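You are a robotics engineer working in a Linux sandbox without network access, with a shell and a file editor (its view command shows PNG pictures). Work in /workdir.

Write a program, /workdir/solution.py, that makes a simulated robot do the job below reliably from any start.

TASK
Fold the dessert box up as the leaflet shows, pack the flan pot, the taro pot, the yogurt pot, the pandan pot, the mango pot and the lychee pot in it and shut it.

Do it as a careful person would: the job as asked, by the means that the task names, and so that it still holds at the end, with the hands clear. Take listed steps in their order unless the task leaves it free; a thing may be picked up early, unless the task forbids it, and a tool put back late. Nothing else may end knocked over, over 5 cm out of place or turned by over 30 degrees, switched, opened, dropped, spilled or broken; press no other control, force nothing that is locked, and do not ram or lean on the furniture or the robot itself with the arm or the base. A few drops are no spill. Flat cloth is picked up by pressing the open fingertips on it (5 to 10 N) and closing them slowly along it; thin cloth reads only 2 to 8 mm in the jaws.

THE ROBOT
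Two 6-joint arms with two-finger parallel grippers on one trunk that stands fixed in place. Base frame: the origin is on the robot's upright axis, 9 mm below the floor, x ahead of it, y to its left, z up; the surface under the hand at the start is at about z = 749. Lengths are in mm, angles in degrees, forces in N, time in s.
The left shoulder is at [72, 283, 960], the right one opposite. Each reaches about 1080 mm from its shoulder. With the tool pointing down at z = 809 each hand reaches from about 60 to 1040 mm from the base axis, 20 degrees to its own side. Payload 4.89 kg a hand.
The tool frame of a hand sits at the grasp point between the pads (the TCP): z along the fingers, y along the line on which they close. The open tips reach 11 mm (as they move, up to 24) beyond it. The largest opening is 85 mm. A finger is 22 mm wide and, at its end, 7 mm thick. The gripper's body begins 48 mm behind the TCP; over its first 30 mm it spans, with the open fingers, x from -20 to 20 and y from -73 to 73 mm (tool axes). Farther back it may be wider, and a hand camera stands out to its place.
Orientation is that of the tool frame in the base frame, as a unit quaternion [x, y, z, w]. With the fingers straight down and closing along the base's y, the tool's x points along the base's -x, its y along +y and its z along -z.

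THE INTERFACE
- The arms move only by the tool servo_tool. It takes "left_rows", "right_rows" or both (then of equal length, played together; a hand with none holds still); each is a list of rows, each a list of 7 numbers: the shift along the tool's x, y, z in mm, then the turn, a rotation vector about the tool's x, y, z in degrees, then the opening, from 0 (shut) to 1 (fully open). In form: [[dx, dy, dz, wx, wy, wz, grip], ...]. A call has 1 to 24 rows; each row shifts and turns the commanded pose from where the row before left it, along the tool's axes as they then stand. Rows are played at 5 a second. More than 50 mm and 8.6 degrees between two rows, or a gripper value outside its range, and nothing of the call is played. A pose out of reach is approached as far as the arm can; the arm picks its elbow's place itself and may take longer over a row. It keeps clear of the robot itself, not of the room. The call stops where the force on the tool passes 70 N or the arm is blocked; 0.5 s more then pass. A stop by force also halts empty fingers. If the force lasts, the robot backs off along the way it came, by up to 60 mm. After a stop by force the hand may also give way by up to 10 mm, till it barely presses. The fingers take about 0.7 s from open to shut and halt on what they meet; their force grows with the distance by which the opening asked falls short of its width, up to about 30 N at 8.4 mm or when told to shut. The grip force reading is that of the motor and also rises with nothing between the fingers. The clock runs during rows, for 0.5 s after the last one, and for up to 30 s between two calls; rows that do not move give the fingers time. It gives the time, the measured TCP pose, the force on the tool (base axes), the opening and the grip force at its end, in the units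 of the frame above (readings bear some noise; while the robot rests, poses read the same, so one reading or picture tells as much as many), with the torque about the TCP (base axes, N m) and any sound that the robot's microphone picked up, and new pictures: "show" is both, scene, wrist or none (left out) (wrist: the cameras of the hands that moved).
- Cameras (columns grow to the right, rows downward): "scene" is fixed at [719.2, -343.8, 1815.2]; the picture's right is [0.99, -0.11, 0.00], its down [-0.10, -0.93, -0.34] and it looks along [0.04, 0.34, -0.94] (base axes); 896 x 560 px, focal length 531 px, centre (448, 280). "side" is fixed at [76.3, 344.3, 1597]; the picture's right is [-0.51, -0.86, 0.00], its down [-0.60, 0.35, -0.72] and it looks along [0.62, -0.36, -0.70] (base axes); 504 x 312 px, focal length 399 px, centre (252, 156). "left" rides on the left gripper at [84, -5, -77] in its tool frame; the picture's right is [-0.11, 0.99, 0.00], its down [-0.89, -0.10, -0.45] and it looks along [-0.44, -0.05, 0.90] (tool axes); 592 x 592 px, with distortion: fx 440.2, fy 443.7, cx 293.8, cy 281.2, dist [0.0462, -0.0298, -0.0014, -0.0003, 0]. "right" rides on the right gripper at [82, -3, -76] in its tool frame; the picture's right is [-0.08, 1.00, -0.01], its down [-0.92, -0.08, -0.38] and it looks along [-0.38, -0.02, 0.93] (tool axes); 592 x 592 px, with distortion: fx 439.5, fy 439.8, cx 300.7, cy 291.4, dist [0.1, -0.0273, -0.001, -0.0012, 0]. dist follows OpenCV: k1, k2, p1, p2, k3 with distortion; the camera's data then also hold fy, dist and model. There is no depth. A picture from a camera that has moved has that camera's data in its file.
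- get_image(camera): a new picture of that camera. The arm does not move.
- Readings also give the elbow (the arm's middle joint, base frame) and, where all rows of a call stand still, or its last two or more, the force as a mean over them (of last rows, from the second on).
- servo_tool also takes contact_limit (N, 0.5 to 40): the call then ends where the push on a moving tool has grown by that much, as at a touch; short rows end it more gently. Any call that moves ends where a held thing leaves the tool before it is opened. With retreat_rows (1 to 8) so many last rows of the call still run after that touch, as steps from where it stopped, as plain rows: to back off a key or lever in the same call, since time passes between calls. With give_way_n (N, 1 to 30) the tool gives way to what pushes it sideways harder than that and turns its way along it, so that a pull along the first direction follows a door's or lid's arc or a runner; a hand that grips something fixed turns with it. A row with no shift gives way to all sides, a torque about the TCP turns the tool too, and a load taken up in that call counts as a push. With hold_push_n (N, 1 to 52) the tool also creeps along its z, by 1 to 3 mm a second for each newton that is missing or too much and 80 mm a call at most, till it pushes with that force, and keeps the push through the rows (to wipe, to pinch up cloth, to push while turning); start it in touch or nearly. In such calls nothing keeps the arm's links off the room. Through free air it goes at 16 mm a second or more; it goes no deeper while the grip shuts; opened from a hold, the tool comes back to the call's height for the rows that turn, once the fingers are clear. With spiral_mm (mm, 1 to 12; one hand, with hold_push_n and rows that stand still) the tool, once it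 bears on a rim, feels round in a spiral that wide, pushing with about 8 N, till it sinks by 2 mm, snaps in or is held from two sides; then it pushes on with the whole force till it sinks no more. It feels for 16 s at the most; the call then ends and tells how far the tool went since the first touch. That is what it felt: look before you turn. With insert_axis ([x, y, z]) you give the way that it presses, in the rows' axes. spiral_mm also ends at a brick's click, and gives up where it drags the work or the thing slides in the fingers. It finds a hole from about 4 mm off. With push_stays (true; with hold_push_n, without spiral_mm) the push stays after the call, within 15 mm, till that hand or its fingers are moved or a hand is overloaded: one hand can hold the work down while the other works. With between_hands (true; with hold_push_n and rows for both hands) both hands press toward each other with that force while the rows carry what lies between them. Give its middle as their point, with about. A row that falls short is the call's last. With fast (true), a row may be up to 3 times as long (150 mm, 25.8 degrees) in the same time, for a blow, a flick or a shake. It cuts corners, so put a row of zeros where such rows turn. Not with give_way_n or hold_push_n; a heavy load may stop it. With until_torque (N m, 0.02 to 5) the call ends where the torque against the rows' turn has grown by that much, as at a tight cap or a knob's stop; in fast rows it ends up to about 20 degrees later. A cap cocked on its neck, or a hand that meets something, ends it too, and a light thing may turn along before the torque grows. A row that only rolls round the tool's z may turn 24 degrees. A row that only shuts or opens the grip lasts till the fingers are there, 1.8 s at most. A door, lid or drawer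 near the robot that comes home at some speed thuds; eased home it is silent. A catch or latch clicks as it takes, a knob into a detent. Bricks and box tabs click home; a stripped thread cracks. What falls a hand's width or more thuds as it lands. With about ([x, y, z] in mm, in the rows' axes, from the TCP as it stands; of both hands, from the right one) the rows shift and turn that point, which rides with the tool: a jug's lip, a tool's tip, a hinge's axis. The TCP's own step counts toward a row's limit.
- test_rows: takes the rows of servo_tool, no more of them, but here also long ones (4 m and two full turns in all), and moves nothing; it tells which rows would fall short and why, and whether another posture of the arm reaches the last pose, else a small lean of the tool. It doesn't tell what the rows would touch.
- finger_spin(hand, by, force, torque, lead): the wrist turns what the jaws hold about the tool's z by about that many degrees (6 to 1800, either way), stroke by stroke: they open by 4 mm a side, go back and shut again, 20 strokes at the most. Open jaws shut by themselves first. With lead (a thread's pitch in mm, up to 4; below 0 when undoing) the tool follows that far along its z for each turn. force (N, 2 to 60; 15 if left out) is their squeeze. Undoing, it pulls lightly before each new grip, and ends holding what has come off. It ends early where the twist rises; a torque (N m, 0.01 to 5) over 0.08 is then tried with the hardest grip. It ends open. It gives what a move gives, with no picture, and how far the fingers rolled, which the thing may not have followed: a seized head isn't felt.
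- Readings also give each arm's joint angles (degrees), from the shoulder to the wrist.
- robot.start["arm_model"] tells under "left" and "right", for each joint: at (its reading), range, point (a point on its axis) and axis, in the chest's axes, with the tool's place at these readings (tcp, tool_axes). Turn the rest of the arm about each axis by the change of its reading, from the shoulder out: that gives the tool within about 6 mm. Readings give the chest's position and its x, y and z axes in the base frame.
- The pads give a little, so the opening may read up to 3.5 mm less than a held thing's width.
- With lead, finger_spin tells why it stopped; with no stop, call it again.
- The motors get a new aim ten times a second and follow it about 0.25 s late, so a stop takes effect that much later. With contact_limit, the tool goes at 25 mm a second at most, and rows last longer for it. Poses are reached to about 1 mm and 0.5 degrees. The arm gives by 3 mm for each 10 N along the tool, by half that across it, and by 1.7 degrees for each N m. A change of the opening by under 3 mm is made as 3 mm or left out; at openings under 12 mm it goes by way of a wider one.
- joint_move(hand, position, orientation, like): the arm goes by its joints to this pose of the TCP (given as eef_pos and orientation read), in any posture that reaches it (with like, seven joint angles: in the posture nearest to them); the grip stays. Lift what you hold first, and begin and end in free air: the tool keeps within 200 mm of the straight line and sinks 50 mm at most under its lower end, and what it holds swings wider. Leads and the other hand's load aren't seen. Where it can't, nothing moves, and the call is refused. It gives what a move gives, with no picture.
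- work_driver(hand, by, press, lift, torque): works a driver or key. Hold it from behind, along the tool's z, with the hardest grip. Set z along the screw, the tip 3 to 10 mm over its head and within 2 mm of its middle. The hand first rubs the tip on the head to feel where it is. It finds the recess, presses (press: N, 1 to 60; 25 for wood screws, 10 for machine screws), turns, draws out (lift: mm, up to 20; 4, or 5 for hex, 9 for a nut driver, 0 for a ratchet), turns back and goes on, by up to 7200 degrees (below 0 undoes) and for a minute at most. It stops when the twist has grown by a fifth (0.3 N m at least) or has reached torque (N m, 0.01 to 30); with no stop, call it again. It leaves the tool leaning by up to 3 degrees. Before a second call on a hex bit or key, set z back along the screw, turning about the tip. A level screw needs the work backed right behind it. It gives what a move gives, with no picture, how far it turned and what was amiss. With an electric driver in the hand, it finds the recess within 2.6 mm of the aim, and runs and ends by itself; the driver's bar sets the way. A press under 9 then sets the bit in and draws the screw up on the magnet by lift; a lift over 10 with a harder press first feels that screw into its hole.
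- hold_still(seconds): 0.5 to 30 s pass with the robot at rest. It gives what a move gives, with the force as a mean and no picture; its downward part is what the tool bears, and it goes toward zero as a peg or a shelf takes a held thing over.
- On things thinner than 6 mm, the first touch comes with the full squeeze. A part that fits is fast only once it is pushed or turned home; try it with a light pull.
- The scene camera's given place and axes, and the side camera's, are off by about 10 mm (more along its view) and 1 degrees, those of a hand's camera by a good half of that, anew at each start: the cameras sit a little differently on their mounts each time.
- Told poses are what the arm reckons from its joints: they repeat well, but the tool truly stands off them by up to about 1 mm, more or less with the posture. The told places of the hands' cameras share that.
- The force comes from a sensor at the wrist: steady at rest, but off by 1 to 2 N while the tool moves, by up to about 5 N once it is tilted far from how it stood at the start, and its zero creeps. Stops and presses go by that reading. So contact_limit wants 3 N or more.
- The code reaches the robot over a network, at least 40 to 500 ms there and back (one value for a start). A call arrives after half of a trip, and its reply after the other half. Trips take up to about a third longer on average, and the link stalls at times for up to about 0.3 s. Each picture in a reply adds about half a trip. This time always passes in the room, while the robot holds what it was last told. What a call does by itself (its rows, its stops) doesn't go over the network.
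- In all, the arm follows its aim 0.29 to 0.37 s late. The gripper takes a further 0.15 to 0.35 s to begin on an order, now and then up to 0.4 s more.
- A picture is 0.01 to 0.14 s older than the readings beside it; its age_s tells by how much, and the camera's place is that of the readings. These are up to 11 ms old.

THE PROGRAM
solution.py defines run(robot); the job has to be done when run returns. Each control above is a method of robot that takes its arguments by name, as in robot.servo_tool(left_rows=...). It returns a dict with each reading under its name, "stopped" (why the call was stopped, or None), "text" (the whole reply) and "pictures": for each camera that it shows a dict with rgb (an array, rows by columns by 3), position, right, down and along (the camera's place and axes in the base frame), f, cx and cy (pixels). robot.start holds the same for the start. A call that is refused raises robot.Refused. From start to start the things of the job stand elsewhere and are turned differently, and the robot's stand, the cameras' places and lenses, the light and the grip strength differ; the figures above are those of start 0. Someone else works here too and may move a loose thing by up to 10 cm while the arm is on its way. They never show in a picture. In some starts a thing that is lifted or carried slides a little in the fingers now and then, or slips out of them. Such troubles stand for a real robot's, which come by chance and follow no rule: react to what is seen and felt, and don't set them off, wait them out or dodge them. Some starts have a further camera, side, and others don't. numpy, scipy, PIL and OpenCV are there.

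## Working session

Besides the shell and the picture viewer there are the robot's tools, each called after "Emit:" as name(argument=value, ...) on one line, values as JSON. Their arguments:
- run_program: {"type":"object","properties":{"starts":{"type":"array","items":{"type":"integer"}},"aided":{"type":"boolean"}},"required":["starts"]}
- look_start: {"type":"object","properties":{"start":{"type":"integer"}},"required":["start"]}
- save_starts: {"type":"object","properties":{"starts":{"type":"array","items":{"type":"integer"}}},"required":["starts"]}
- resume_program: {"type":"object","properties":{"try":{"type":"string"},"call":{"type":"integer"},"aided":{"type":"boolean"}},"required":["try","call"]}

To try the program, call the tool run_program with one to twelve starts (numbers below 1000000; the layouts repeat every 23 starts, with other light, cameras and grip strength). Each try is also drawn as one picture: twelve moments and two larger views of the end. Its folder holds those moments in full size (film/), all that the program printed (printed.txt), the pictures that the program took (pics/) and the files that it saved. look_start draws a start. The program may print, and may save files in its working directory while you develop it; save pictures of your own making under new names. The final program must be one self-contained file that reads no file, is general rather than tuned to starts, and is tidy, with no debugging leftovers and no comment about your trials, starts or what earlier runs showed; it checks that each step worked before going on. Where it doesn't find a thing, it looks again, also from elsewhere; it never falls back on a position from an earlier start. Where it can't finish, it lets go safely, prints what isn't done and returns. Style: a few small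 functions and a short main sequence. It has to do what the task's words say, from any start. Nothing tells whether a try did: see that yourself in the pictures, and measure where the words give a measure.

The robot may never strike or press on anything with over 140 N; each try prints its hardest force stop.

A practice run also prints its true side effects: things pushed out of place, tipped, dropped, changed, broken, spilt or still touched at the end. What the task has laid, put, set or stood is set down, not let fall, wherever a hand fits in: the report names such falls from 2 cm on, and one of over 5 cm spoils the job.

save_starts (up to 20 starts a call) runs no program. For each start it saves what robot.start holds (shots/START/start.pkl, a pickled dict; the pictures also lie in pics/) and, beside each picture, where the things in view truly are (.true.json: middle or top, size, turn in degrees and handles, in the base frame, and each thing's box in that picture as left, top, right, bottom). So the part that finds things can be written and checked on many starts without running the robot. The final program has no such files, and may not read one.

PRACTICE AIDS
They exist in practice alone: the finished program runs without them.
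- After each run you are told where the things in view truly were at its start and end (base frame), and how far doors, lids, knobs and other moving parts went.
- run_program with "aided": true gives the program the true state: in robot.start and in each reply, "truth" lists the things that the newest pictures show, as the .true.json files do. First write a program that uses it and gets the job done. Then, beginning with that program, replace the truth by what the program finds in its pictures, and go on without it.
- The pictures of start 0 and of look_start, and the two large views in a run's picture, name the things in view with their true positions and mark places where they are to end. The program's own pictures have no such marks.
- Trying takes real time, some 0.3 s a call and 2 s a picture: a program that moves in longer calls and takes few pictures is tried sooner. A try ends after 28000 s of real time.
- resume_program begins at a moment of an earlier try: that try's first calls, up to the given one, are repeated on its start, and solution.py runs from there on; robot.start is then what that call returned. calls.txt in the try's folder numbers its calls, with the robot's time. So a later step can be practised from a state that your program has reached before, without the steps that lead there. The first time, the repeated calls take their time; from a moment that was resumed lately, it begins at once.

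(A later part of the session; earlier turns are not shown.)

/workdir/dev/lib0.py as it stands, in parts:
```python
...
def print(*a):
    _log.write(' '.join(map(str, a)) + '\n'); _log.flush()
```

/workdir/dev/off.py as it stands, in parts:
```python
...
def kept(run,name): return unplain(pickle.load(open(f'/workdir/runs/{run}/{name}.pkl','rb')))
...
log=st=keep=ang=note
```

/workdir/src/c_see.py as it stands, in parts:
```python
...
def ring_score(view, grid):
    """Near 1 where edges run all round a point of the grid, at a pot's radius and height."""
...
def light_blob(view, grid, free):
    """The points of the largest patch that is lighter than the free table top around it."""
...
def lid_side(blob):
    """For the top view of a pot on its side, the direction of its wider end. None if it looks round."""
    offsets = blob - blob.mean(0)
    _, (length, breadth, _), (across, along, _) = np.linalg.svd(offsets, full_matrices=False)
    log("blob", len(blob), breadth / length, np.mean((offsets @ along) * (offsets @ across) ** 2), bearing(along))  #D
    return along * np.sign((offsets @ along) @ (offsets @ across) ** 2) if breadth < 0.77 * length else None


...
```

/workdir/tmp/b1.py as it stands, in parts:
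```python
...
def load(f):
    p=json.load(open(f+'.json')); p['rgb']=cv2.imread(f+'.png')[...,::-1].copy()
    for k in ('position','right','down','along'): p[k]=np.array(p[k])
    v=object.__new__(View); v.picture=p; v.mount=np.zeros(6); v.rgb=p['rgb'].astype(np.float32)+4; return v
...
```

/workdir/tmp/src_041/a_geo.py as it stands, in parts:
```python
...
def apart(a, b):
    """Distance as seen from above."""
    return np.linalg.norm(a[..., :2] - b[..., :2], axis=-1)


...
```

Emit:
run_program(starts=[99,92,106], aided=true)

```text
start 99: the program ran to its end; ended at 522 s after 289 calls; force stops 0; side effects: order taro broken; order yogurt broken; order pandan broken; order mango broken; order lychee broken; picture: runs/049_start99/film.png
truly, at the start (base frame, mm): dessert box middle [762.0, 18.0, 735.0], turned 169.0 degrees; flan pot middle [697.0, -361.0, 745.0], turned -146.0 degrees; dessert box inside top [762.0, 16.0, 737.0], turned 169.0 degrees; taro pot middle [836.0, 301.0, 745.0], turned 54.0 degrees; yogurt pot middle [984.0, 250.0, 745.0], turned -53.0 degrees; pandan pot middle [939.0, -393.0, 745.0], turned 134.0 degrees; mango pot middle [666.0, 263.0, 745.0], turned -154.0 degrees; lychee pot middle [1020.0, -211.0, 745.0], turned -120.0 degrees; dessert box right front ear middle [655.0, 150.0, 735.0], turned to -0.0 degrees (shut 90.0, open 0.0); dessert box right lid wing middle [603.0, -164.0, 735.0], turned to 0.0 degrees (shut 90.0, open 0.0); dessert box lid flap middle [703.0, -279.0, 735.0], turned to 0.0 degrees (shut 90.0, open 0.0); dessert box lid middle [721.0, -185.0, 735.0], turned to 0.0 degrees (shut 90.0, open 0.0); dessert box inner wall middle [794.0, 177.0, 735.0], turned to -0.0 degrees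 (shut 90.0, open 0.0); dessert box wall top middle [788.0, 149.0, 735.0], turned to -0.0 degrees (shut 90.0, open 0.0); dessert box right back ear middle [613.0, -60.0, 735.0], turned to 0.0 degrees (shut 90.0, open 0.0); dessert box front wall middle [783.0, 121.0, 735.0], turned to -0.0 degrees (shut 90.0, open 0.0)
truly, at the end (base frame, mm): dessert box middle [762.0, 18.0, 735.0], turned 169.0 degrees; flan pot middle [697.0, -361.0, 745.0], turned -145.0 degrees; dessert box inside top [762.0, 16.0, 737.0], turned 169.0 degrees; taro pot middle [836.0, 302.0, 745.0], turned 54.0 degrees; yogurt pot middle [986.0, 251.0, 745.0], turned -51.0 degrees; pandan pot middle [940.0, -393.0, 745.0], turned 132.0 degrees; mango pot middle [667.0, 264.0, 745.0], turned -153.0 degrees; lychee pot middle [1026.0, -212.0, 745.0], turned -119.0 degrees; dessert box left front ear middle [912.0, 99.0, 735.0], turned to -0.0 degrees (shut 90.0, open 0.0); leaflet middle [1159.0, 119.0, 867.0], turned -89.0 degrees; dessert box inner wall middle [794.0, 177.0, 735.0], turned to -0.0 degrees (shut 90.0, open 0.0); dessert box wall top middle [788.0, 149.0, 735.0], turned to -0.0 degrees (shut 90.0, open 0.0); dessert box front wall middle [783.0, 121.0, 735.0], turned to -0.0 degrees (shut 90.0, open 0.0); dessert box left side middle [891.0, -8.0, 735.0], turned to 0.0 degrees (shut 90.0, open 0.0); dessert box right front ear middle [655.0, 150.0, 735.0], turned to -0.0 degrees (shut 90.0, open 0.0); dessert box lid flap middle [703.0, -279.0, 735.0], turned to 0.0 degrees (shut 90.0, open 0.0)
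truly, parts that move: dessert box right front ear turns from 90 (shut) to 0 (open) degrees: -0 at the start, -0 to -0 on the way, -0 at the end; dessert box right lid wing turns from 90 (shut) to 0 (open) degrees: 0 at the start, 0 to 0 on the way, 0 at the end; dessert box lid flap turns from 90 (shut) to 0 (open) degrees: 0 at the start, 0 to 0 on the way, 0 at the end; dessert box lid turns from 90 (shut) to 0 (open) degrees: 0 at the start, 0 to 0 on the way, 0 at the end; dessert box inner wall turns from 90 (shut) to 0 (open) degrees: -0 at the start, -0 to -0 on the way, -0 at the end; dessert box wall top turns from 90 (shut) to 0 (open) degrees: -0 at the start, -0 to -0 on the way, -0 at the end; dessert box right back ear turns from 90 (shut) to 0 (open) degrees: 0 at the start, 0 to 0 on the way, 0 at the end; dessert box front wall turns from 90 (shut) to 0 (open) degrees: -0 at the start, -0 to -0 on the way, -0 at the end

start 92: the program ran to its end; ended at 520 s after 289 calls; force stops 0; side effects: order taro broken; order yogurt broken; order mango broken; picture: runs/049_start92/film.png
truly, at the start (base frame, mm): dessert box middle [788.0, 55.0, 751.0], turned -161.0 degrees; flan pot middle [696.0, -315.0, 761.0], turned 78.0 degrees; dessert box inside top [789.0, 54.0, 752.0], turned -161.0 degrees; taro pot middle [584.0, 251.0, 761.0], turned 36.0 degrees; yogurt pot middle [782.0, 470.0, 761.0], turned -134.0 degrees; pandan pot middle [647.0, 366.0, 761.0], turned -178.0 degrees; mango pot middle [830.0, -280.0, 761.0], turned 77.0 degrees; lychee pot middle [931.0, -279.0, 761.0], turned 177.0 degrees; dessert box right front ear middle [630.0, 111.0, 751.0], turned to -0.0 degrees (shut 90.0, open 0.0); dessert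 box inner wall middle [738.0, 205.0, 751.0], turned to -0.0 degrees (shut 90.0, open 0.0); dessert box wall top middle [747.0, 178.0, 751.0], turned to -0.0 degrees (shut 90.0, open 0.0); dessert box right side middle [663.0, 13.0, 751.0], turned to 0.0 degrees (shut 90.0, open 0.0); dessert box front wall middle [756.0, 150.0, 751.0], turned to -0.0 degrees (shut 90.0, open 0.0); dessert box right back ear middle [695.0, -81.0, 751.0], turned to 0.0 degrees (shut 90.0, open 0.0); dessert box right lid wing middle [737.0, -171.0, 751.0], turned to 0.0 degrees (shut 90.0, open 0.0)
truly, at the end (base frame, mm): dessert box middle [788.0, 55.0, 751.0], turned -161.0 degrees; flan pot middle [697.0, -315.0, 761.0], turned 81.0 degrees; dessert box inside top [789.0, 54.0, 752.0], turned -161.0 degrees; taro pot middle [585.0, 251.0, 761.0], turned 37.0 degrees; yogurt pot middle [782.0, 469.0, 761.0], turned -134.0 degrees; pandan pot middle [648.0, 366.0, 761.0], turned -177.0 degrees; mango pot middle [831.0, -281.0, 761.0], turned 77.0 degrees; lychee pot middle [935.0, -279.0, 761.0], turned -180.0 degrees; dessert box inner wall middle [738.0, 205.0, 751.0], turned to -0.0 degrees (shut 90.0, open 0.0); dessert box left front ear middle [881.0, 195.0, 751.0], turned to -0.0 degrees (shut 90.0, open 0.0); dessert box wall top middle [747.0, 178.0, 751.0], turned to -0.0 degrees (shut 90.0, open 0.0); dessert box front wall middle [756.0, 150.0, 751.0], turned to -0.0 degrees (shut 90.0, open 0.0); dessert box right front ear middle [630.0, 111.0, 751.0], turned to -0.0 degrees (shut 90.0, open 0.0); dessert box left side middle [914.0, 97.0, 751.0], turned to 0.0 degrees (shut 90.0, open 0.0); dessert box right lid wing middle [737.0, -171.0, 751.0], turned to 0.0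 degrees (shut 90.0, open 0.0)
truly, parts that move: dessert box right front ear turns from 90 (shut) to 0 (open) degrees: -0 at the start, -0 to -0 on the way, -0 at the end; dessert box inner wall turns from 90 (shut) to 0 (open) degrees: -0 at the start, -0 to -0 on the way, -0 at the end; dessert box wall top turns from 90 (shut) to 0 (open) degrees: -0 at the start, -0 to -0 on the way, -0 at the end; dessert box right side turns from 90 (shut) to 0 (open) degrees: 0 at the start, 0 to 0 on the way, 0 at the end; dessert box front wall turns from 90 (shut) to 0 (open) degrees: -0 at the start, -0 to -0 on the way, -0 at the end; dessert box right back ear turns from 90 (shut) to 0 (open) degrees: 0 at the start, 0 to 0 on the way, 0 at the end; dessert box right lid wing turns from 90 (shut) to 0 (open) degrees: 0 at the start, 0 to 0 on the way, 0 at the end; dessert box lid flap turns from 90 (shut) to 0 (open) degrees: 0 at the start, 0 to 0 on the way, 0 at the end

start 106: the program ran to its end; ended at 552 s after 296 calls; force stops 0; side effects: order yogurt broken; picture: runs/049_start106/film.png
truly, at the start (base frame, mm): dessert box middle [824.0, -179.0, 732.0], turned 140.0 degrees; flan pot middle [848.0, 38.0, 744.0], turned 116.0 degrees; dessert box inside top [823.0, -180.0, 734.0], turned 140.0 degrees; taro pot middle [723.0, 49.0, 744.0], turned -121.0 degrees; yogurt pot middle [857.0, -574.0, 744.0], turned -102.0 degrees; pandan pot middle [714.0, -612.0, 744.0], turned 4.0 degrees; mango pot middle [972.0, 4.0, 744.0], turned 39.0 degrees; lychee pot middle [685.0, -525.0, 744.0], turned 78.0 degrees; dessert box lid flap middle [638.0, -397.0, 732.0], turned to 0.0 degrees (shut 90.0, open 0.0); dessert box lid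 middle [697.0, -328.0, 732.0], turned to -0.0 degrees (shut 90.0, open 0.0); dessert box right lid wing middle [603.0, -253.0, 732.0], turned to 0.0 degrees (shut 90.0, open 0.0); dessert box left lid wing middle [786.0, -408.0, 732.0], turned to 0.0 degrees (shut 90.0, open 0.0); dessert box right side middle [724.0, -94.0, 732.0], turned to 0.0 degrees (shut 90.0, open 0.0); dessert box right back ear middle [659.0, -170.0, 732.0], turned to 0.0 degrees (shut 90.0, open 0.0); dessert box right front ear middle [790.0, -16.0, 732.0], turned to -0.0 degrees (shut 90.0, open 0.0); dessert box back wall middle [759.0, -255.0, 732.0], turned to -0.0 degrees (shut 90.0, open 0.0)
truly, at the end (base frame, mm): dessert box middle [824.0, -179.0, 732.0], turned 140.0 degrees; flan pot middle [848.0, 38.0, 744.0], turned 116.0 degrees; dessert box inside top [823.0, -180.0, 734.0], turned 140.0 degrees; taro pot middle [723.0, 49.0, 744.0], turned -121.0 degrees; yogurt pot middle [857.0, -574.0, 744.0], turned -104.0 degrees; pandan pot middle [714.0, -612.0, 744.0], turned 4.0 degrees; mango pot middle [975.0, 4.0, 744.0], turned 36.0 degrees; lychee pot middle [686.0, -525.0, 744.0], turned 78.0 degrees; dessert box left lid wing middle [786.0, -408.0, 732.0], turned to 0.0 degrees (shut 90.0, open 0.0); dessert box left back ear middle [859.0, -340.0, 732.0], turned to 0.0 degrees (shut 90.0, open 0.0); dessert box lid flap middle [638.0, -397.0, 732.0], turned to 0.0 degrees (shut 90.0, open 0.0); dessert box lid middle [697.0, -328.0, 732.0], turned to -0.0 degrees (shut 90.0, open 0.0); dessert box left side middle [924.0, -263.0, 732.0], turned to 0.0 degrees (shut 90.0, open 0.0); dessert box back wall middle [759.0, -255.0, 732.0], turned to -0.0 degrees (shut 90.0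, open 0.0); dessert box right lid wing middle [603.0, -253.0, 732.0], turned to 0.0 degrees (shut 90.0, open 0.0); dessert box left front ear middle [990.0, -186.0, 732.0], turned to -0.0 degrees (shut 90.0, open 0.0)
truly, parts that move: dessert box lid flap turns from 90 (shut) to 0 (open) degrees: 0 at the start, 0 to 0 on the way, 0 at the end; dessert box lid turns from 90 (shut) to 0 (open) degrees: -0 at the start, -0 to -0 on the way, -0 at the end; dessert box right lid wing turns from 90 (shut) to 0 (open) degrees: 0 at the start, 0 to 0 on the way, 0 at the end; dessert box left lid wing turns from 90 (shut) to 0 (open) degrees: 0 at the start, 0 to 0 on the way, 0 at the end; dessert box right side turns from 90 (shut) to 0 (open) degrees: 0 at the start, 0 to 0 on the way, 0 at the end; dessert box right back ear turns from 90 (shut) to 0 (open) degrees: 0 at the start, 0 to 0 on the way, 0 at the end; dessert box right front ear turns from 90 (shut) to 0 (open) degrees: -0 at the start, -0 to -0 on the way, -0 at the end; dessert box back wall turns from 90 (shut) to 0 (open) degrees: -0 at the start, -0 to -0 on the way, -0 at the end
```

```bash
cd /workdir && for s in 99 92 106; do echo == $s; grep -v ">>" runs/049_start$s/log.txt | cut -c1-330; done; grep -h ">>" runs/049_start*/log.txt | cut -c8-150 | sed 's/^[0-9]* //' | sort | uniq -c
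```

```text
== 99
POT flan pot 46.00 right 0 mode 0
    0:-0.1/0>-0.1/0 0.5:-0.1/0>-0.1/0 1:0.4/1>0.4/0 1.5:0.4/3>0.4/3 2:0.4/4>0.4/4 2.5:0.4/16>0.4/16 3:0.4/16>0.4/16 4:0.4/17>0.4/17 5:0.9/24>0.9/24 6:0.9/28>0.9/28 7:0.9/38>0.9/38 8:0.9/43>0.9/43 10:0.9/35>0.9/35
POT lychee pot 46.00 right 35 mode 1
    0:-0.1/0>-0.1/0 0.5:-0.1/0>-0.1/0 1:0.4/2>0.4/2 1.5:0.4/3>0.4/3 2:0.9/3>0.9/3 2.5:1.2/7>1.2/7 3:1.2/8>1.2/8 4:1.5/12>1.5/12 5:2.0/15>2.0/15 6:2.0/15>2.5/18 7:2.8/23>2.8/22 8:3.1/24>3.1/23 10:4.4/39>6.0/20CRACK
POT mango pot 46.00 left 0 mode 2
    0:-0.4/0>-0.4/0 0.5:0.4/0>0.4/1 1:0.4/0>0.4/1 1.5:0.9/2>0.9/2 2:0.9/3>0.9/3 2.5:1.2/7>1.2/7 3:1.2/6>1.2/6 4:1.5/10>1.5/10 5:2.0/15>2.0/14 6:2.5/15>2.5/15 7:2.8/22>2.8/21 8:4.1/22>4.1/22 10:6.8/13CRACK>6.8/14
POT pandan pot 46.00 right 0 mode 0
    0:-0.1/0>-0.1/0 0.5:-0.1/0>-0.1/1 1:0.4/2>0.4/1 1.5:0.4/3>0.4/3 2:0.9/4>0.9/4 2.5:1.2/8>1.2/8 3:1.2/5>1.2/6 4:1.5/12>1.5/12 5:2.0/14>2.0/15 6:3.1/19>2.8/15 7:3.6/20>3.6/17 8:4.7/22>4.4/17 10:5.7/23CRACK>5.7/23
POT taro pot 46.00 left 0 mode 1
    0:-0.1/0>-0.1/0 0.5:0.4/1>0.4/1 1:0.4/0>0.4/0 1.5:0.9/2>0.9/2 2:0.9/3>0.9/3 2.5:2.0/23>2.0/0CRACK 3:2.8/0>2.8/0 4:4.1/0>4.1/0 5:4.1/2>4.1/2 6:4.7/8>4.7/7 7:4.7/5>4.7/7 8:5.2/13>5.2/14 10:6.3/23>6.3/18
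POT yogurt pot 46.00 left 35 mode 2
    0:-0.4/0>-0.4/0 0.5:0.4/0>0.4/0 1:0.4/0>0.4/0 1.5:0.4/2>0.4/2 2:1.5/0>1.5/0 2.5:2.0/0>2.0/0 3:3.1/0>3.1/0 4:3.6/1>3.6/1 5:4.7/0>4.7/0 6:5.7/1>5.7/1 7:7.3/1>7.3/0 8:7.3/1>7.3/2 10:7.9/8>7.9/8
== 92
POT flan pot 47.00 right 0 mode 0
    0:-0.2/0>-0.2/0 0.5:0.1/2>0.1/2 1:-0.2/3>-0.2/3 1.5:-0.2/4>-0.2/4 2:0.1/17>0.1/17 2.5:0.1/18>0.1/18 3:0.1/18>0.1/18 4:0.1/19>0.1/20 5:0.1/24>0.1/24 6:0.1/31>0.1/25 7:0.1/38>0.1/39 8:0.1/40>0.1/40 10:0.1/33>0.1/33
POT lychee pot 47.00 right 35 mode 1
    0:-0.2/0>-0.2/0 0.5:0.5/0>0.5/1 1:0.1/0>0.1/0 1.5:0.5/1>0.5/2 2:1.2/3>1.2/3 2.5:4.3/22>2.2/2 3:2.2/1>2.2/1 4:2.6/4>2.6/4 5:2.9/7>2.9/7 6:3.2/11>3.2/12 7:4.0/15>4.0/15 8:4.3/23>4.0/18 10:4.7/28>4.7/24
POT mango pot 47.00 right 0 mode 2
    0:-0.2/0>-0.2/0 0.5:0.1/2>0.1/2 1:0.1/0>0.1/1 1.5:1.5/0>1.5/0 2:1.5/0>1.5/0 2.5:2.2/0>2.2/1 3:2.2/2>2.2/2 4:2.6/3>2.6/3 5:2.9/8>2.9/8 6:3.2/12>3.2/12 7:3.2/13>3.2/14 8:4.0/17>4.0/17 10:5.4/23CRACK>5.4/23
POT pandan pot 47.00 left 0 mode 0
    0:-0.2/0>-0.2/0 0.5:0.1/1>0.1/1 1:0.1/0>0.1/1 1.5:0.5/1>0.5/2 2:4.7/22>0.1/0 2.5:2.2/0>2.2/0 3:2.6/1>2.6/1 4:2.9/2>2.9/2 5:3.2/6>3.2/5 6:3.2/6>3.2/7 7:4.0/11>4.0/12 8:4.3/15>4.3/15 10:4.3/19>5.0/22
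POT taro pot 47.00 left 0 mode 1
    0:0.1/0>0.1/0 0.5:0.1/0>0.1/0 1:0.5/1>0.5/1 1.5:0.5/1>0.5/1 2:2.2/0>2.2/0 2.5:2.2/0>2.2/0 3:2.9/1>2.9/1 4:2.9/2>2.9/2 5:-5.1/0CRACK>4.3/1 6:2.6/1>5.7/0 7:5.7/2>5.7/2 8:6.1/5>6.1/5 10:7.1/11>7.1/11
POT yogurt pot 47.00 left 0 mode 2
    0:-0.2/0>-0.2/0 0.5:-0.2/0>-0.2/0 1:0.1/2>0.1/2 1.5:0.1/3>0.1/2 2:1.9/0>1.9/0 2.5:1.9/0>1.9/1 3:2.2/2>2.2/2 4:2.6/7>2.6/7 5:3.2/5>3.2/5 6:4.0/10>4.0/10 7:4.0/12>4.0/12 8:4.3/16>4.3/16 10:5.0/22CRACK>5.0/22
== 106
POT flan pot 49.00 left 0 mode 0
    0:-0.2/0>-0.2/0 0.5:-0.2/0>-0.2/0 1:0.2/1>0.2/1 1.5:0.2/3>0.2/3 2:0.6/0>0.2/31 2.5:0.2/18>0.2/19 3:0.2/18>0.2/18 4:0.2/17>0.2/18 5:0.2/18>0.2/18 6:0.2/19>0.2/18 7:0.2/19>0.2/19 8:0.6/25>0.6/25 10:0.2/26>0.2/25
POT lychee pot 49.00 right 0 mode 1
    0:-0.2/0>-0.2/0 0.5:0.6/0>0.6/0 1:0.2/0>0.2/1 1.5:0.6/2>0.6/2 2:0.6/2>0.6/3 2.5:1.8/9>1.0/3 3:1.4/6>1.4/5 4:1.4/6>1.4/6 5:1.8/8>1.8/8 6:2.2/11>2.2/11 7:2.2/15>2.2/15 8:2.6/17>3.0/17 10:3.4/19>3.8/18
POT mango pot 49.00 left 35 mode 2
    0:-0.2/0>-0.2/0 0.5:0.6/0>0.6/1 1:0.6/0>0.2/0 1.5:0.6/2>0.6/2 2:1.0/3>1.0/2 2.5:1.0/4>1.0/3 3:1.0/3>1.0/4 4:1.4/6>1.4/7 5:2.2/10>2.2/10 6:2.2/11>2.2/10 7:2.6/14>2.6/15 8:2.6/16>2.6/16 10:4.2/19>4.2/18
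POT pandan pot 49.00 right 0 mode 0
    0:-0.2/0>-0.2/0 0.5:-0.2/0>-0.2/0 1:0.6/1>0.6/1 1.5:0.6/2>0.6/2 2:1.0/2>1.0/2 2.5:1.0/3>1.0/3 3:1.4/6>1.4/6 4:1.4/6>1.4/6 5:1.8/8>1.8/8 6:2.2/11>2.2/11 7:2.2/15>2.2/15 8:2.6/17>2.6/17 10:4.2/21>4.2/17
POT taro pot 49.00 left 0 mode 1
    0:-0.2/0>-0.2/0 0.5:0.6/0>0.6/0 1:0.6/0>0.6/0 1.5:1.0/1>1.0/1 2:1.4/2>1.4/2 2.5:1.4/2>1.4/3 3:1.4/3>1.4/3 4:1.8/5>1.8/5 5:2.2/7>2.2/7 6:2.2/9>2.2/9 7:2.6/12>2.6/12 8:3.8/16>3.8/15 10:4.6/16>4.6/16
POT yogurt pot 49.00 right 0 mode 2
    0:-0.6/0>-0.6/0 0.5:0.6/0>0.6/0 1:0.6/0>0.6/0 1.5:1.0/1>1.0/1 2:1.0/2>1.0/2 2.5:1.0/2>1.0/3 3:2.6/2>2.6/2 4:3.4/1>3.4/0 5:4.2/0>4.2/0 6:4.6/3>4.6/3 7:5.0/5>5.0/4 8:5.4/7>5.4/8 10:5.8/12>5.8/12
      9 heard: crack
      1 stopped in row 1 (left hand): the held thing left the tool; the commanded pose is now the measured one
      1 stopped in row 1 (right hand): the held thing left the tool; the commanded pose is now the measured one
      5 stopped in row 6 (left hand): the held thing left the tool; the commanded pose is now the measured one
      4 stopped in row 6 (right hand): the held thing left the tool; the commanded pose is now the measured one
```

```bash
cd /workdir && for d in runs/045_* runs/046_*; do echo -n "$(basename $d): "; awk '/ ear /{e=1} e&&/locate/{print; exit}' $d/log.txt | sed 's/.*locate//' | cut -c1-120; done; for d in runs/046_*; do echo -n "$(basename $d): "; grep -E " ear [0-9]" $d/log.txt | sed 's/.*F\[/[/; s/\].*/]/' | tr -d '\n'; echo; done; sed -n 1,22p runs/046_start111/log.txt | cut -c1-220; grep -n -B3 -A3 RETRY runs/046_start114/log.txt | cut -c1-220
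```

```text
045_start19:  [638.1 116.2 742. ] -97.24 [94.5 79.6 56.8] TRUE [ 0.3 -1. ] 0.24 0.94 [-0.6  2.3  0. ]
045_start55:  [603.1 -30.6 738.3] -93.66 [103.1  78.9  60.7] TRUE [ 0.5 -1.1] -0.34 0.87 [-0.5  2.7  0. ]
045_start56:  [633.1 -94.1 736.4] -104.51 [99.6 79.4 53.6] TRUE [-0.1 -0.2] -0.49 1.00 [0.5 2.  0. ]
045_start57:  [636.9 -26.2 732. ] -86.74 [98.4 80.4 59.4] TRUE [ 0.8 -1. ] -0.26 0.91 [-0.4  3.   0. ]
045_start58:  [630.8 -71.2 741.5] -82.70 [102.1  75.2  50.2] TRUE [-0.3 -0.8] -0.30 0.97 [0.2 1.8 0. ]
045_start60: 045_start62:  [617.1 -79.4 732.9] -95.96 [90.4 80.3 53.3] TRUE [ 0.6 -0. ] -0.04 0.81 [-1.4  9.7  0. ]
045_start63:  [666.6  16.2 745.4] -86.80 [103.3  71.7  55.8] TRUE [ 0.2 -0.6] -0.20 1.00 [0.4 3.3 0. ]
045_start64:  [681.9  27.8 739.8] -93.72 [97.4 77.1 51.3] TRUE [-0.2 -1. ] -0.28 0.86 [0.4 3.2 0. ]
045_start66:  [670.   62.5 746.2] -82.76 [97.5 71.9 57.2] TRUE [ 0.5 -0.1] -0.24 0.94 [-0.2  1.2  0. ]
045_start67:  [617.4  26.9 746.9] -95.18 [97.9 74.7 52.2] TRUE [-0.1 -0.4] 0.18 1.00 [-0.4  3.1  0. ]
045_start68:  [631.7  -0.3 731.7] -91.13 [97.4 72.6 54.7] TRUE [-0.3  0.3] 0.13 0.90 [-0.3  3.5  0. ]
046_start101:  [601.6  -1.2 738.2] -93.80 [103.3  78.8  60.7] 0.88 [-0.   2.2  0. ]
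046_start106:  [668.6 -60.7 730.9] -90.47 [104.4  74.   53.5] 1.00 [0.3 3.  0. ]
046_start108: 046_start111:  [632.4 116.7 740.7] -97.57 [94.5 79.6 56.8] 0.88 [-0.8  2.4  0. ]
046_start113:  [616.9  42.6 747.8] -95.24 [97.9 74.6 52.3] 0.92 [-0.1  2.2  0. ]
046_start114:  [632.5  -1.3 732.7] -91.24 [97.3 72.5 54.6] 1.00 [0.5 3.9 0. ]
046_start92:  [631.3 -38.7 749.9] -80.52 [106.2  74.1  52.3] 0.88 [0.1 2.  0. ]
046_start93:  [648.1  63.1 738.2] -82.56 [102.   73.5  55.7] 0.95 [0.4 2.6 0. ]
046_start95:  [681.9 -33.2 731.7] -97.86 [94.  80.7 50.5] 0.92 [-0.5  6.8  0. ]
046_start97:  [653.3  17.6 748.4] -80.24 [98.6 73.1 57.7] 0.79 [0. 3. 0.]
046_start98:  [667.2 -65.8 744.3] -104.09 [99.2 79.4 52.2] 0.94 [0.5 2.2 0. ]
046_start99:  [596.1 -30.6 733.9] -90.08 [105.8  80.2  50.8] 0.92 [1.  2.5 0. ]
046_start101: [-2.3 -2.2 -1.4][-1.2 -1.2  0.9][ 0.8  1.1 -1.4][1.  0.1 0.8]
046_start106: [-0.7 -1.4 -0.2][-2.1  0.9 -1.9][ 2.4  1.  -0.9][ 1.2  0.2 -0.3]
046_start108: [-3.8 -2.5 -1.9][-2.9  7.3  3.7]
046_start111: [-2.9 -1.3  0.8][-2.3  0.9  0.8][ 2.3  0.3 -0.9][1.  0.4 0.5]
046_start113: [ 0.2 -1.5  0. ][ 0.9 -1.1  0.8][-1.8  0.  -0.7][-2.9 -1.6 -0.7]
046_start114: [ 1.8 -1.2 -2.3][ 2.2  1.3 -1.4][-1.8 -0.1 -2.3][-2.  -1.9 -2.2]
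046_start92: [ 0.2  0.3 -2. ][ 0.1  1.1 -0.7][2.9 0.4 0.5][ 0.5 -0.3  0.9]
046_start93: [-1.1 -1.3 -0.7][-1.6 -0.9 -0.2][ 0.8  1.  -1. ][ 1.3 -0.6  1.1]
046_start95: [-0.2 -0.  -0.6][-1.9 -0.5  0.8][2.  0.3 0. ][ 2.7 -0.2  0.8]
046_start97: [-2.  -0.9 -0.4][-2.1  0.6 -2. ][ 1.7 -0.  -1. ][ 3.4 -1.   0.6]
046_start98: [ 0.7  0.6 -0.6][ 0.2  1.9 -1.1][ 1.5  0.1 -1.6][ 1.7 -1.2 -1.5]
046_start99: [-0.5 -1.6 -0.7][-2.  -0.5 -0.4][-0.3  0.8 -0.4][ 1.4 -1.3 -2.5]
#15 t14 coarse [778.8 357.4 737.1] 140.63 [95.  79.7 57. ] 1.00
#33 t58 fine [782.7 355.9 740.7] 140.48 [94.5 79.6 56.8] 1.00 1.00 {'left': array([ 3.4, -1.6,  1.6, -0.4,  0.1,  0.3]), 'right': array([ 0.2,  7.2, -7.3,  0.6, -0.4, -0.2])}
#33 t58 table [591.9   0.  740.7] -7.41 [ 728.  632.  838.  660.  728.  -90. 1048.  450.  890.  -46.  670.  -38.]
plan (np.float64(47.201651138446366), 120) [(2, 'right', array([ 756., -236.])), (3, 'left', array([764., 716.])), (4, 'right', array([ 852., -204.])), (5, 'right', array([ 636., -236.]))]
#40 t78 took 3 l [1046.5  450.4] 660.00 roll 200 w 48.12 45.60 16.50
#42 t84 put [-1.3  0.4 -0.8] [-1.1 -1.9  1.3] 45.60 None
#51 t103 took 2 r [728.6 -87.9] 838.00 roll 95 w 48.40 46.00 16.70
   >>#53 stopped in row 5 (right hand): the held thing left the tool; the commanded pose is now the measured one
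#55 t110 put [ 2.1  0.4 17. ] [0.1 0.  1.4] 35.60 stopped in row 3 (right hand): the force on the tool changed by as much as was asked; the commanded pose now lies on the row's line, as far along as the tool got
#56 t110 RETRY put
#57 t112 put [ 2.5 -0.2 16. ] [-1.3 -0.4  3. ] 42.00 stopped in row 4 (right hand): the force on the tool changed by as much as was asked; the commanded pose now lies on the row's line, as far along as the tool got
#58 t113 RETRY put
#59 t114 put [ 2.8  0.2 15.9] [-1.3  0.8  3. ] 42.00 stopped in row 4 (right hand): the force on the tool changed by as much as was asked; the commanded pose now lies on the row's line, as far along as the tool got
#60 t115 RETRY put
#60 t115 RETRY back
#83 t141 pot missed 2 [ 764.  -234.   740.7] 84.80
#89 t152 took 2 r [ 764.4 -234. ] 838.00 roll 85 w 48.71 45.60 15.90
#91 t156 put [-1.7 -0.5 -2.2] [-0.9 -0.7 -0.1] 45.60 None
#100 t173 took 4 r [890.5 -45.9] 756.00 roll 145 w 48.03 45.20 17.20
#102 t178 put [-1.  -0.6 -3.7] [-0.6  0.6  1.6] 45.20 None
#110 t193 took 5 r [670.  -37.8] -236.00 roll 45 w 48.89 48.00 25.50
#112 t198 put [-1.4  0.   1.1] [-1.5 -0.8  2.1] 48.00 None
73-#294 t819 put [1.  1.7 1. ] [-0.5  0.1 -0.1] 47.70 stopped in row 6 (right hand): the force on the tool changed by as much as was asked; the commanded pose now lies on the row's line, as far along as the tool got
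74-#302 t836 took 2 r [ 885.2 -372. ] 908.00 roll 75 w 50.31 48.00 18.80
75-#304 t843 put [ 0.3  0.6 28.3] [ 0.9 -1.6 -2.4] 48.00 stopped in row 3 (right hand): the force on the tool changed by as much as was asked; the commanded pose now lies on the row's line, as far along as the tool got
76:#305 t844 RETRY put
77-#306 t847 put [-1.  -0.3 -1.4] [ 0.1 -1.9 -2.5] 48.00 None
78-#314 t865 took 0 r [ 778.  -433.6] 778.04 roll 135 w 50.68 48.00 19.50
79-#316 t872 put [-1.1 -0.8  5.1] [-0.2 -1.6 -0.9] 48.00 stopped in row 6 (right hand): the force on the tool changed by as much as was asked; the commanded pose now lies on the row's line, as far along as the tool got
```

```bash
cd /workdir && grep -h -B3 -A6 "SLIPPED" runs/04[1356]_start*/log.txt | cut -c1-190; for d in runs/029* runs/035* runs/037*; do echo $d; grep -n -B1 -A2 "left the tool" $d/log.txt $d/printed.txt 2>/dev/null | grep -A3 -E "took|grip" | cut -c1-220 | head -8; done
```

```text
#336 t770 put [-0.3 -0.6  0.8] [ 0.2  1.2 -0.7] 45.20
#344 t784 took 0 r [ 876.5 -325.4] 1.45 roll 135 w 45.08 43.20 23.90
   >>#345 stopped in row 6 (right hand): the held thing left the tool; the commanded pose is now the measured one
#345 t786 SLIPPED [ 814.5 -298.   779.6  -18.    17.5  135.2   38.1] 38.00
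#348 t789 pot missed 0 [ 884.5 -336.   733.6] 85.20
#354 t798 took 0 r [ 887.5 -338.9] 1.24 roll 135 w 45.10 43.20 24.50
#356 t805 put [ 0.3  0.2 -0. ] [-0.1  0.7  0.5] 43.20
#365 t824 took 3 l [667.  291.9] 1.46 roll 225 w 45.26 43.60 24.40
#367 t830 put [ 0.3 -0.3  0.2] [-0.5 -0.1  3.7] 43.60
#375 t843 took 1 l [884.7 371.8] 1.36 roll 285 w 44.33 42.40 22.40
--
#294 t732 put [-0.3 -0.4 -0.7] [ 0.6 -0.6  2.3] 48.30 None
#302 t746 took 0 l [884.4 404.2] 884.41 roll 290 w 50.03 50.60 23.30
   >>#303 stopped in row 14 (left hand): the held thing left the tool; the commanded pose is now the measured one
#303 t750 SLIPPED [705.8 204.5 816.9  16.2 -19.4 -50.1  43. ] 43.20
blob 499 1.00 11.56 153.43
#316 t771 locate [675.2  36.9 747.8] 85.05 [97.9 74.6 52.3] 1.00 [ 0.1 -0.   0. ]
#323 t784 took 0 l [737.1 258.8] 737.11 roll 310 w 50.03 50.60 24.10
#325 t790 put [-0.6 -0.5 -1.2] [-1.2  1.2 -0.8] 50.60 None

#334 t800 locate [675.3  38.2 747.8] 85.05 [97.9 74.6 52.3] 1.00 [ 1.4 -0.   0. ]
--
#52 t122 put [1.9 0.5 0.4] [ 0.6 -2.8  2.6] 47.70 None
#60 t140 took 5 r [ 647.1 -214.2] -372.00 roll 40 w 50.87 48.00 19.40
   >>#61 stopped in row 8 (right hand): the held thing left the tool; the commanded pose is now the measured one
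#61 t142 SLIPPED [ 661.4 -325.1  768.6    0.1   -0.2   30.4   43.9] 44.30
blob 507 0.99 12.52 148.19
#74 t170 took 5 r [ 668.1 -294.4] -372.00 roll 30 w 50.78 48.00 18.80
#76 t175 put [0.5 0.1 0.3] [ 0.1 -0.1  0.6] 48.00 stopped in row 6 (right hand): the force on the tool changed by as much as was asked; the commanded pose now lies on the row's line, as far 
#86 t194 locate [716.6 -54.3 732.7] 18.34 [97.3 72.5 54.6] 0.92 [ 4.7 -2.1  0. ]
#90 t208 hold l [45.5 48.4  6.2] e[ 0.5 -0.1 16.7] F[-7.9  5.7 32.2] g41.2
#95 t225 sweep 161 r [-47.7   9.7  16.7] e[ 0.2 -0.3  7.5] F[-6.2 -1.5 14.2] g21.7
runs/029_start5
runs/035_start0
runs/035_start3
runs/035_start3/log.txt-7-#50 t112 took 3 l [988.3  59.8] 1.49 roll 140 w 49.72 49.20 36.90
runs/035_start3/log.txt:8:   >>#51 stopped in row 12 (left hand): the held thing left the tool; the commanded pose is now the measured one
runs/035_start3/log.txt-9-#51 t115 SLIPPED [902.5 252.3 776.9 -30.5  17.5 150.3  42.7] 42.30
runs/035_start3/log.txt-10-#54 t120 pot missed 3 [932.5 206.3 731.2] 85.10
runs/035_start5
runs/035_start9
runs/037_start3
runs/037_start3/log.txt-39-#341 t894 took 1 r [ 869.  -596.2] 1.52 roll 60 w 49.25 47.10 25.20
runs/037_start3/log.txt:40:   >>#342 stopped in row 20 (right hand): the held thing left the tool; the commanded pose is now the measured one
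runs/037_start3/log.txt-41-#342 t898 SLIPPED [ 672.3 -202.5  805.4   20.4   14.2   35.2   42.2] 42.10
runs/037_start3/log.txt-42-#361 t923 pot missed 1 [ 672.  -290.   731.2] 85.10
```

```bash
cd /workdir
cat dev/off.py; python3 - <<'E'
import glob,re,json,numpy as np
rows=[]
for d in sorted(glob.glob('runs/04[0156]_start*')):
    s=int(d.split('start')[1]); L=s%23
    T=[t for f in glob.glob(f'shots/{L}/pics/*.true.json') for t in (lambda x: x if isinstance(x,list) else x['things'])(json.load(open(f))) if t['name'].endswith('pot')]
    W,H=T[0]['size'][0],T[0]['size'][2]
    seen=set(); e=[]
    for l in open(d+'/log.txt'):
        m=re.search(r'took (\d) (\w).* w ([\d.]+)',l)
        if m and m[1] not in seen: seen.add(m[1]); e.append(float(m[3])-W)
    if e: rows.append((W,H,s,np.round(np.mean(e),1),np.round(min(e),1),np.round(max(e),1)))
for r in sorted(rows): print(*r,end=' | ')
E
cat dev/t_tip.py; ls runs/044*/ | head -30
```

```text
import sys,glob,pickle,time
sys.path.insert(0,'/workdir/dev')
exec(open('/workdir/src/a_geo.py').read())
import os
if os.path.exists('/workdir/src/b_arms.py'): exec(open('/workdir/src/b_arms.py').read())
else:
    import core
    tcp_of=core.tcp_of; hand_pose=core.hand_pose
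exec(open('/workdir/src/c_see.py').read())
np.set_printoptions(precision=2,suppress=True,linewidth=220)
def data(n,run='031'):
    return pickle.load(open(f'/workdir/runs/{run}_start{n}/data.pkl','rb'))
def old_views(n,d):
    s=pickle.load(open(f'/workdir/shots/{n}/start.pkl','rb'))
    mounts={h:np.zeros(6) for h in HANDS}; out=[]
    for t,h,p in d['shots']:
        if h=='scene': continue
        A=lambda q: np.column_stack([q[k] for k in ('right','down','along')])
        q=s['pictures'][h]; R0=Rotation.from_quat(s[h+'_orientation']).as_matrix()
        R=A(p)@A(q).T@R0; tcp=p['position']+A(p)@A(q).T@(np.array(s[h+'_eef_pos'])-q['position'])
        v=View(p,h,hand_pose(tcp+11*R[:,2],roll=bearing(-R[:,0]),gap=85),mounts[h]); v.tag=t; out.append(v)
    return out,mounts
def true_size(T):
    P=lambda n: np.array(T[n]['pivot'])
    a=P('lid flap')-P('inner wall'); W,D=T['dessert box']['size'][:2]
    c=np.mean([P('left side'),P('right side'),P('back wall'),P('front wall'),T['dessert box']['centre']],0)
    return c,bearing(a)-90,W/2,D/2,(np.linalg.norm(a)-2*D+10-6.3)/2
for f in sorted(glob.glob('/workdir/src/[d-z]_*.py')): exec(open(f).read())
def unplain(x):
    if isinstance(x,list): return [unplain(y) for y in x]
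    if isinstance(x,tuple) and x[0]=='View': return View(*x[1:])
    if isinstance(x,tuple):
        o=object.__new__(globals()[x[0]]); o.__dict__.update(x[1]); o.grid=GRID+o.origin[2]*UP; return o
    return x
def kept(run,name): return unplain(pickle.load(open(f'/workdir/runs/{run}/{name}.pkl','rb')))
def note(*a): pass
log=st=keep=ang=note
45.0 24.0 2 -0.2 -0.4 0.1 | 45.0 24.0 2 -0.1 -0.4 0.5 | 46.0 23.0 7 -0.4 -1.0 0.2 | 46.0 23.0 7 -0.4 -0.8 0.2 | 46.0 23.0 57 -1.2 -1.7 -0.1 | 46.0 23.0 99 -0.5 -0.9 -0.0 | 46.0 24.0 56 -0.7 -1.1 -0.1 | 46.0 25.0 62 -0.2 -0.7 0.4 | 46.0 25.0 108 -0.2 -0.5 0.1 | 47.0 22.0 55 -0.8 -1.1 -0.3 | 47.0 22.0 101 -0.6 -0.9 -0.2 | 47.0 24.0 92 0.0 -0.3 0.7 | 47.0 25.0 4 -0.0 -0.5 0.6 | 47.0 25.0 4 0.0 -0.5 0.8 | 47.0 25.0 66 0.4 0.0 1.1 | 48.0 23.0 64 -0.8 -1.0 -0.2 | 48.0 25.0 19 0.4 -0.1 1.1 | 48.0 25.0 19 0.7 0.1 1.3 | 48.0 25.0 58 -0.5 -0.7 0.4 | 48.0 25.0 111 0.3 0.0 0.9 | 49.0 23.0 15 -1.6 -1.6 -1.6 | 49.0 23.0 15 -1.2 -1.6 -0.9 | 49.0 25.0 6 0.3 -0.1 1.1 | 49.0 25.0 98 0.3 -0.1 0.7 | 49.0 26.0 60 0.2 -0.2 0.5 | 49.0 26.0 106 0.4 -0.3 2.0 | 50.0 24.0 13 -0.3 -0.5 0.2 | 50.0 24.0 13 -0.0 -0.1 0.1 | 50.0 25.0 95 -0.5 -1.1 0.3 | 50.0 25.0 97 -0.8 -1.1 0.0 | 51.0 23.0 8 -0.4 -0.6 -0.1 | 51.0 23.0 8 -0.3 -0.8 0.1 | 51.0 23.0 63 -1.1 -1.3 -1.0 | 51.0 24.0 67 -0.6 -0.9 -0.2 | 51.0 24.0 68 -0.2 -0.4 0.1 | 51.0 24.0 113 -0.7 -1.0 -0.2 | 51.0 24.0 114 -0.4 -0.6 -0.1 | 53.0 23.0 1 -1.4 -1.5 -1.3 | 53.0 23.0 1 -1.4 -1.5 -1.3 | 53.0 23.0 93 -1.4 -1.8 -0.9 | def pot_truth(arms, at):
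    arms.robot.get_image(camera='scene')
    n, t = min(((n, t) for n, t in arms.robot.T.items() if n.endswith('pot')), key=lambda x: apart(np.array(x[1]['centre']), at))
    return n, t['centre'], t['tilt']
def park(arms, table, moves):
    rng = np.random.default_rng(1)
    for i, hand in sorted(enumerate(pot_hands(table)), key=lambda x: x[1]):
        if apart(table.pots[i], arm_base(hand)) > 780: continue
        arms.rest(OTHER[hand])
        width = take_pot(arms, table, i, hand, 38, rng.uniform(-180, 180))
        roll, spot = arms.aim[hand][5], table.pots[i]
        end = hand_pose(spot + 22 * UP, -40 * heading(roll), roll, width - 7)
        arms.move(hand, shifted(arms.aim[hand], 40 * UP), shifted(end, 25 * UP), speed=100)
        arms.move(hand, shifted(end, -15 * UP), speed=20, contact_limit=5)
        arms.jaws(hand, width + 14); arms.lift(hand, 80)
        arms.robot.get_image(camera=hand)
        note(arms, 'TIPPED', None, pot_truth(arms, spot), 'lid should be', wrapped(roll + 180))
        table.pots[i] = spot + 70 * heading(rng.uniform(0, 360))
        stand_up(arms, table, i, hand, width, spot)
        arms.lift(hand, 60); arms.robot.get_image(camera=hand)
        note(arms, 'AFTER', None, pot_truth(arms, spot), table.pots[i])
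    raise Halt()
runs/044_start14/:
blob103.pkl
blob105.pkl
blob107.pkl
blob127.pkl
blob129.pkl
blob131.pkl
blob142.pkl
blob144.pkl
blob146.pkl
blob156.pkl
blob158.pkl
blob160.pkl
blob48.pkl
blob50.pkl
blob52.pkl
blob62.pkl
blob64.pkl
blob66.pkl
blob87.pkl
blob89.pkl
blob91.pkl
box.pkl
calls.txt
close.pkl
film
film.png
log.txt
marks.pkl
pics
```

```bash
cd /workdir && cat > tmp/t30.py <<'E'
exec(open('/workdir/dev/off.py').read())
import os
for d in sorted(glob.glob('/workdir/runs/04[46]_start*')):
    fs=sorted(glob.glob(d+'/blob*.pkl'),key=lambda f:int(re.findall(r'blob(\d+)',f)[0]))
    out=[]
    for f in fs:
        view,around,free=kept(os.path.basename(d),os.path.basename(f)[:-4])
        blob=light_blob(view,around,free)
        if not len(blob): out.append('none'); continue
        sc=ring_score(view,around)
        out.append(f"{'L' if lid_side(blob) is not None else 'U'}{len(blob)}:{sc[apart(around,blob.mean(0))<25].max():.2f}")
    if out: print(os.path.basename(d),*out)
E
python3 tmp/t30.py
```

```text
044_start14 L321:0.58 L332:0.38 L339:0.38 U483:0.92 U473:0.91 U483:0.92 L312:0.38 L319:0.27 L323:0.28 U488:0.96 U485:0.94 U485:0.93 L331:0.47 L317:0.53 L320:0.51 U413:0.96 L392:0.95 U407:0.95 U482:0.94 U483:0.95 U484:0.95
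044_start20 L248:0.56 L266:0.30 L252:0.32 U462:0.94 U445:0.92 U447:0.91 L303:0.48 L304:0.47 L305:0.49 U460:0.94 U450:0.91 U450:0.92 U383:0.55 L317:0.40 L314:0.40 U449:0.91 U441:0.92 U437:0.91
044_start22 L254:0.54 L310:0.31 L300:0.32 U536:0.94 U524:0.95 U517:0.91 L297:0.37 L317:0.27 L311:0.28 U528:0.94 U509:0.93 U509:0.94 U431:0.41 L346:0.32 L346:0.32 U484:0.90 U468:0.91 U469:0.92
046_start113 U516:0.92 U500:0.90 U499:0.90
046_start114 U517:0.90 U506:0.90 U507:0.90
```

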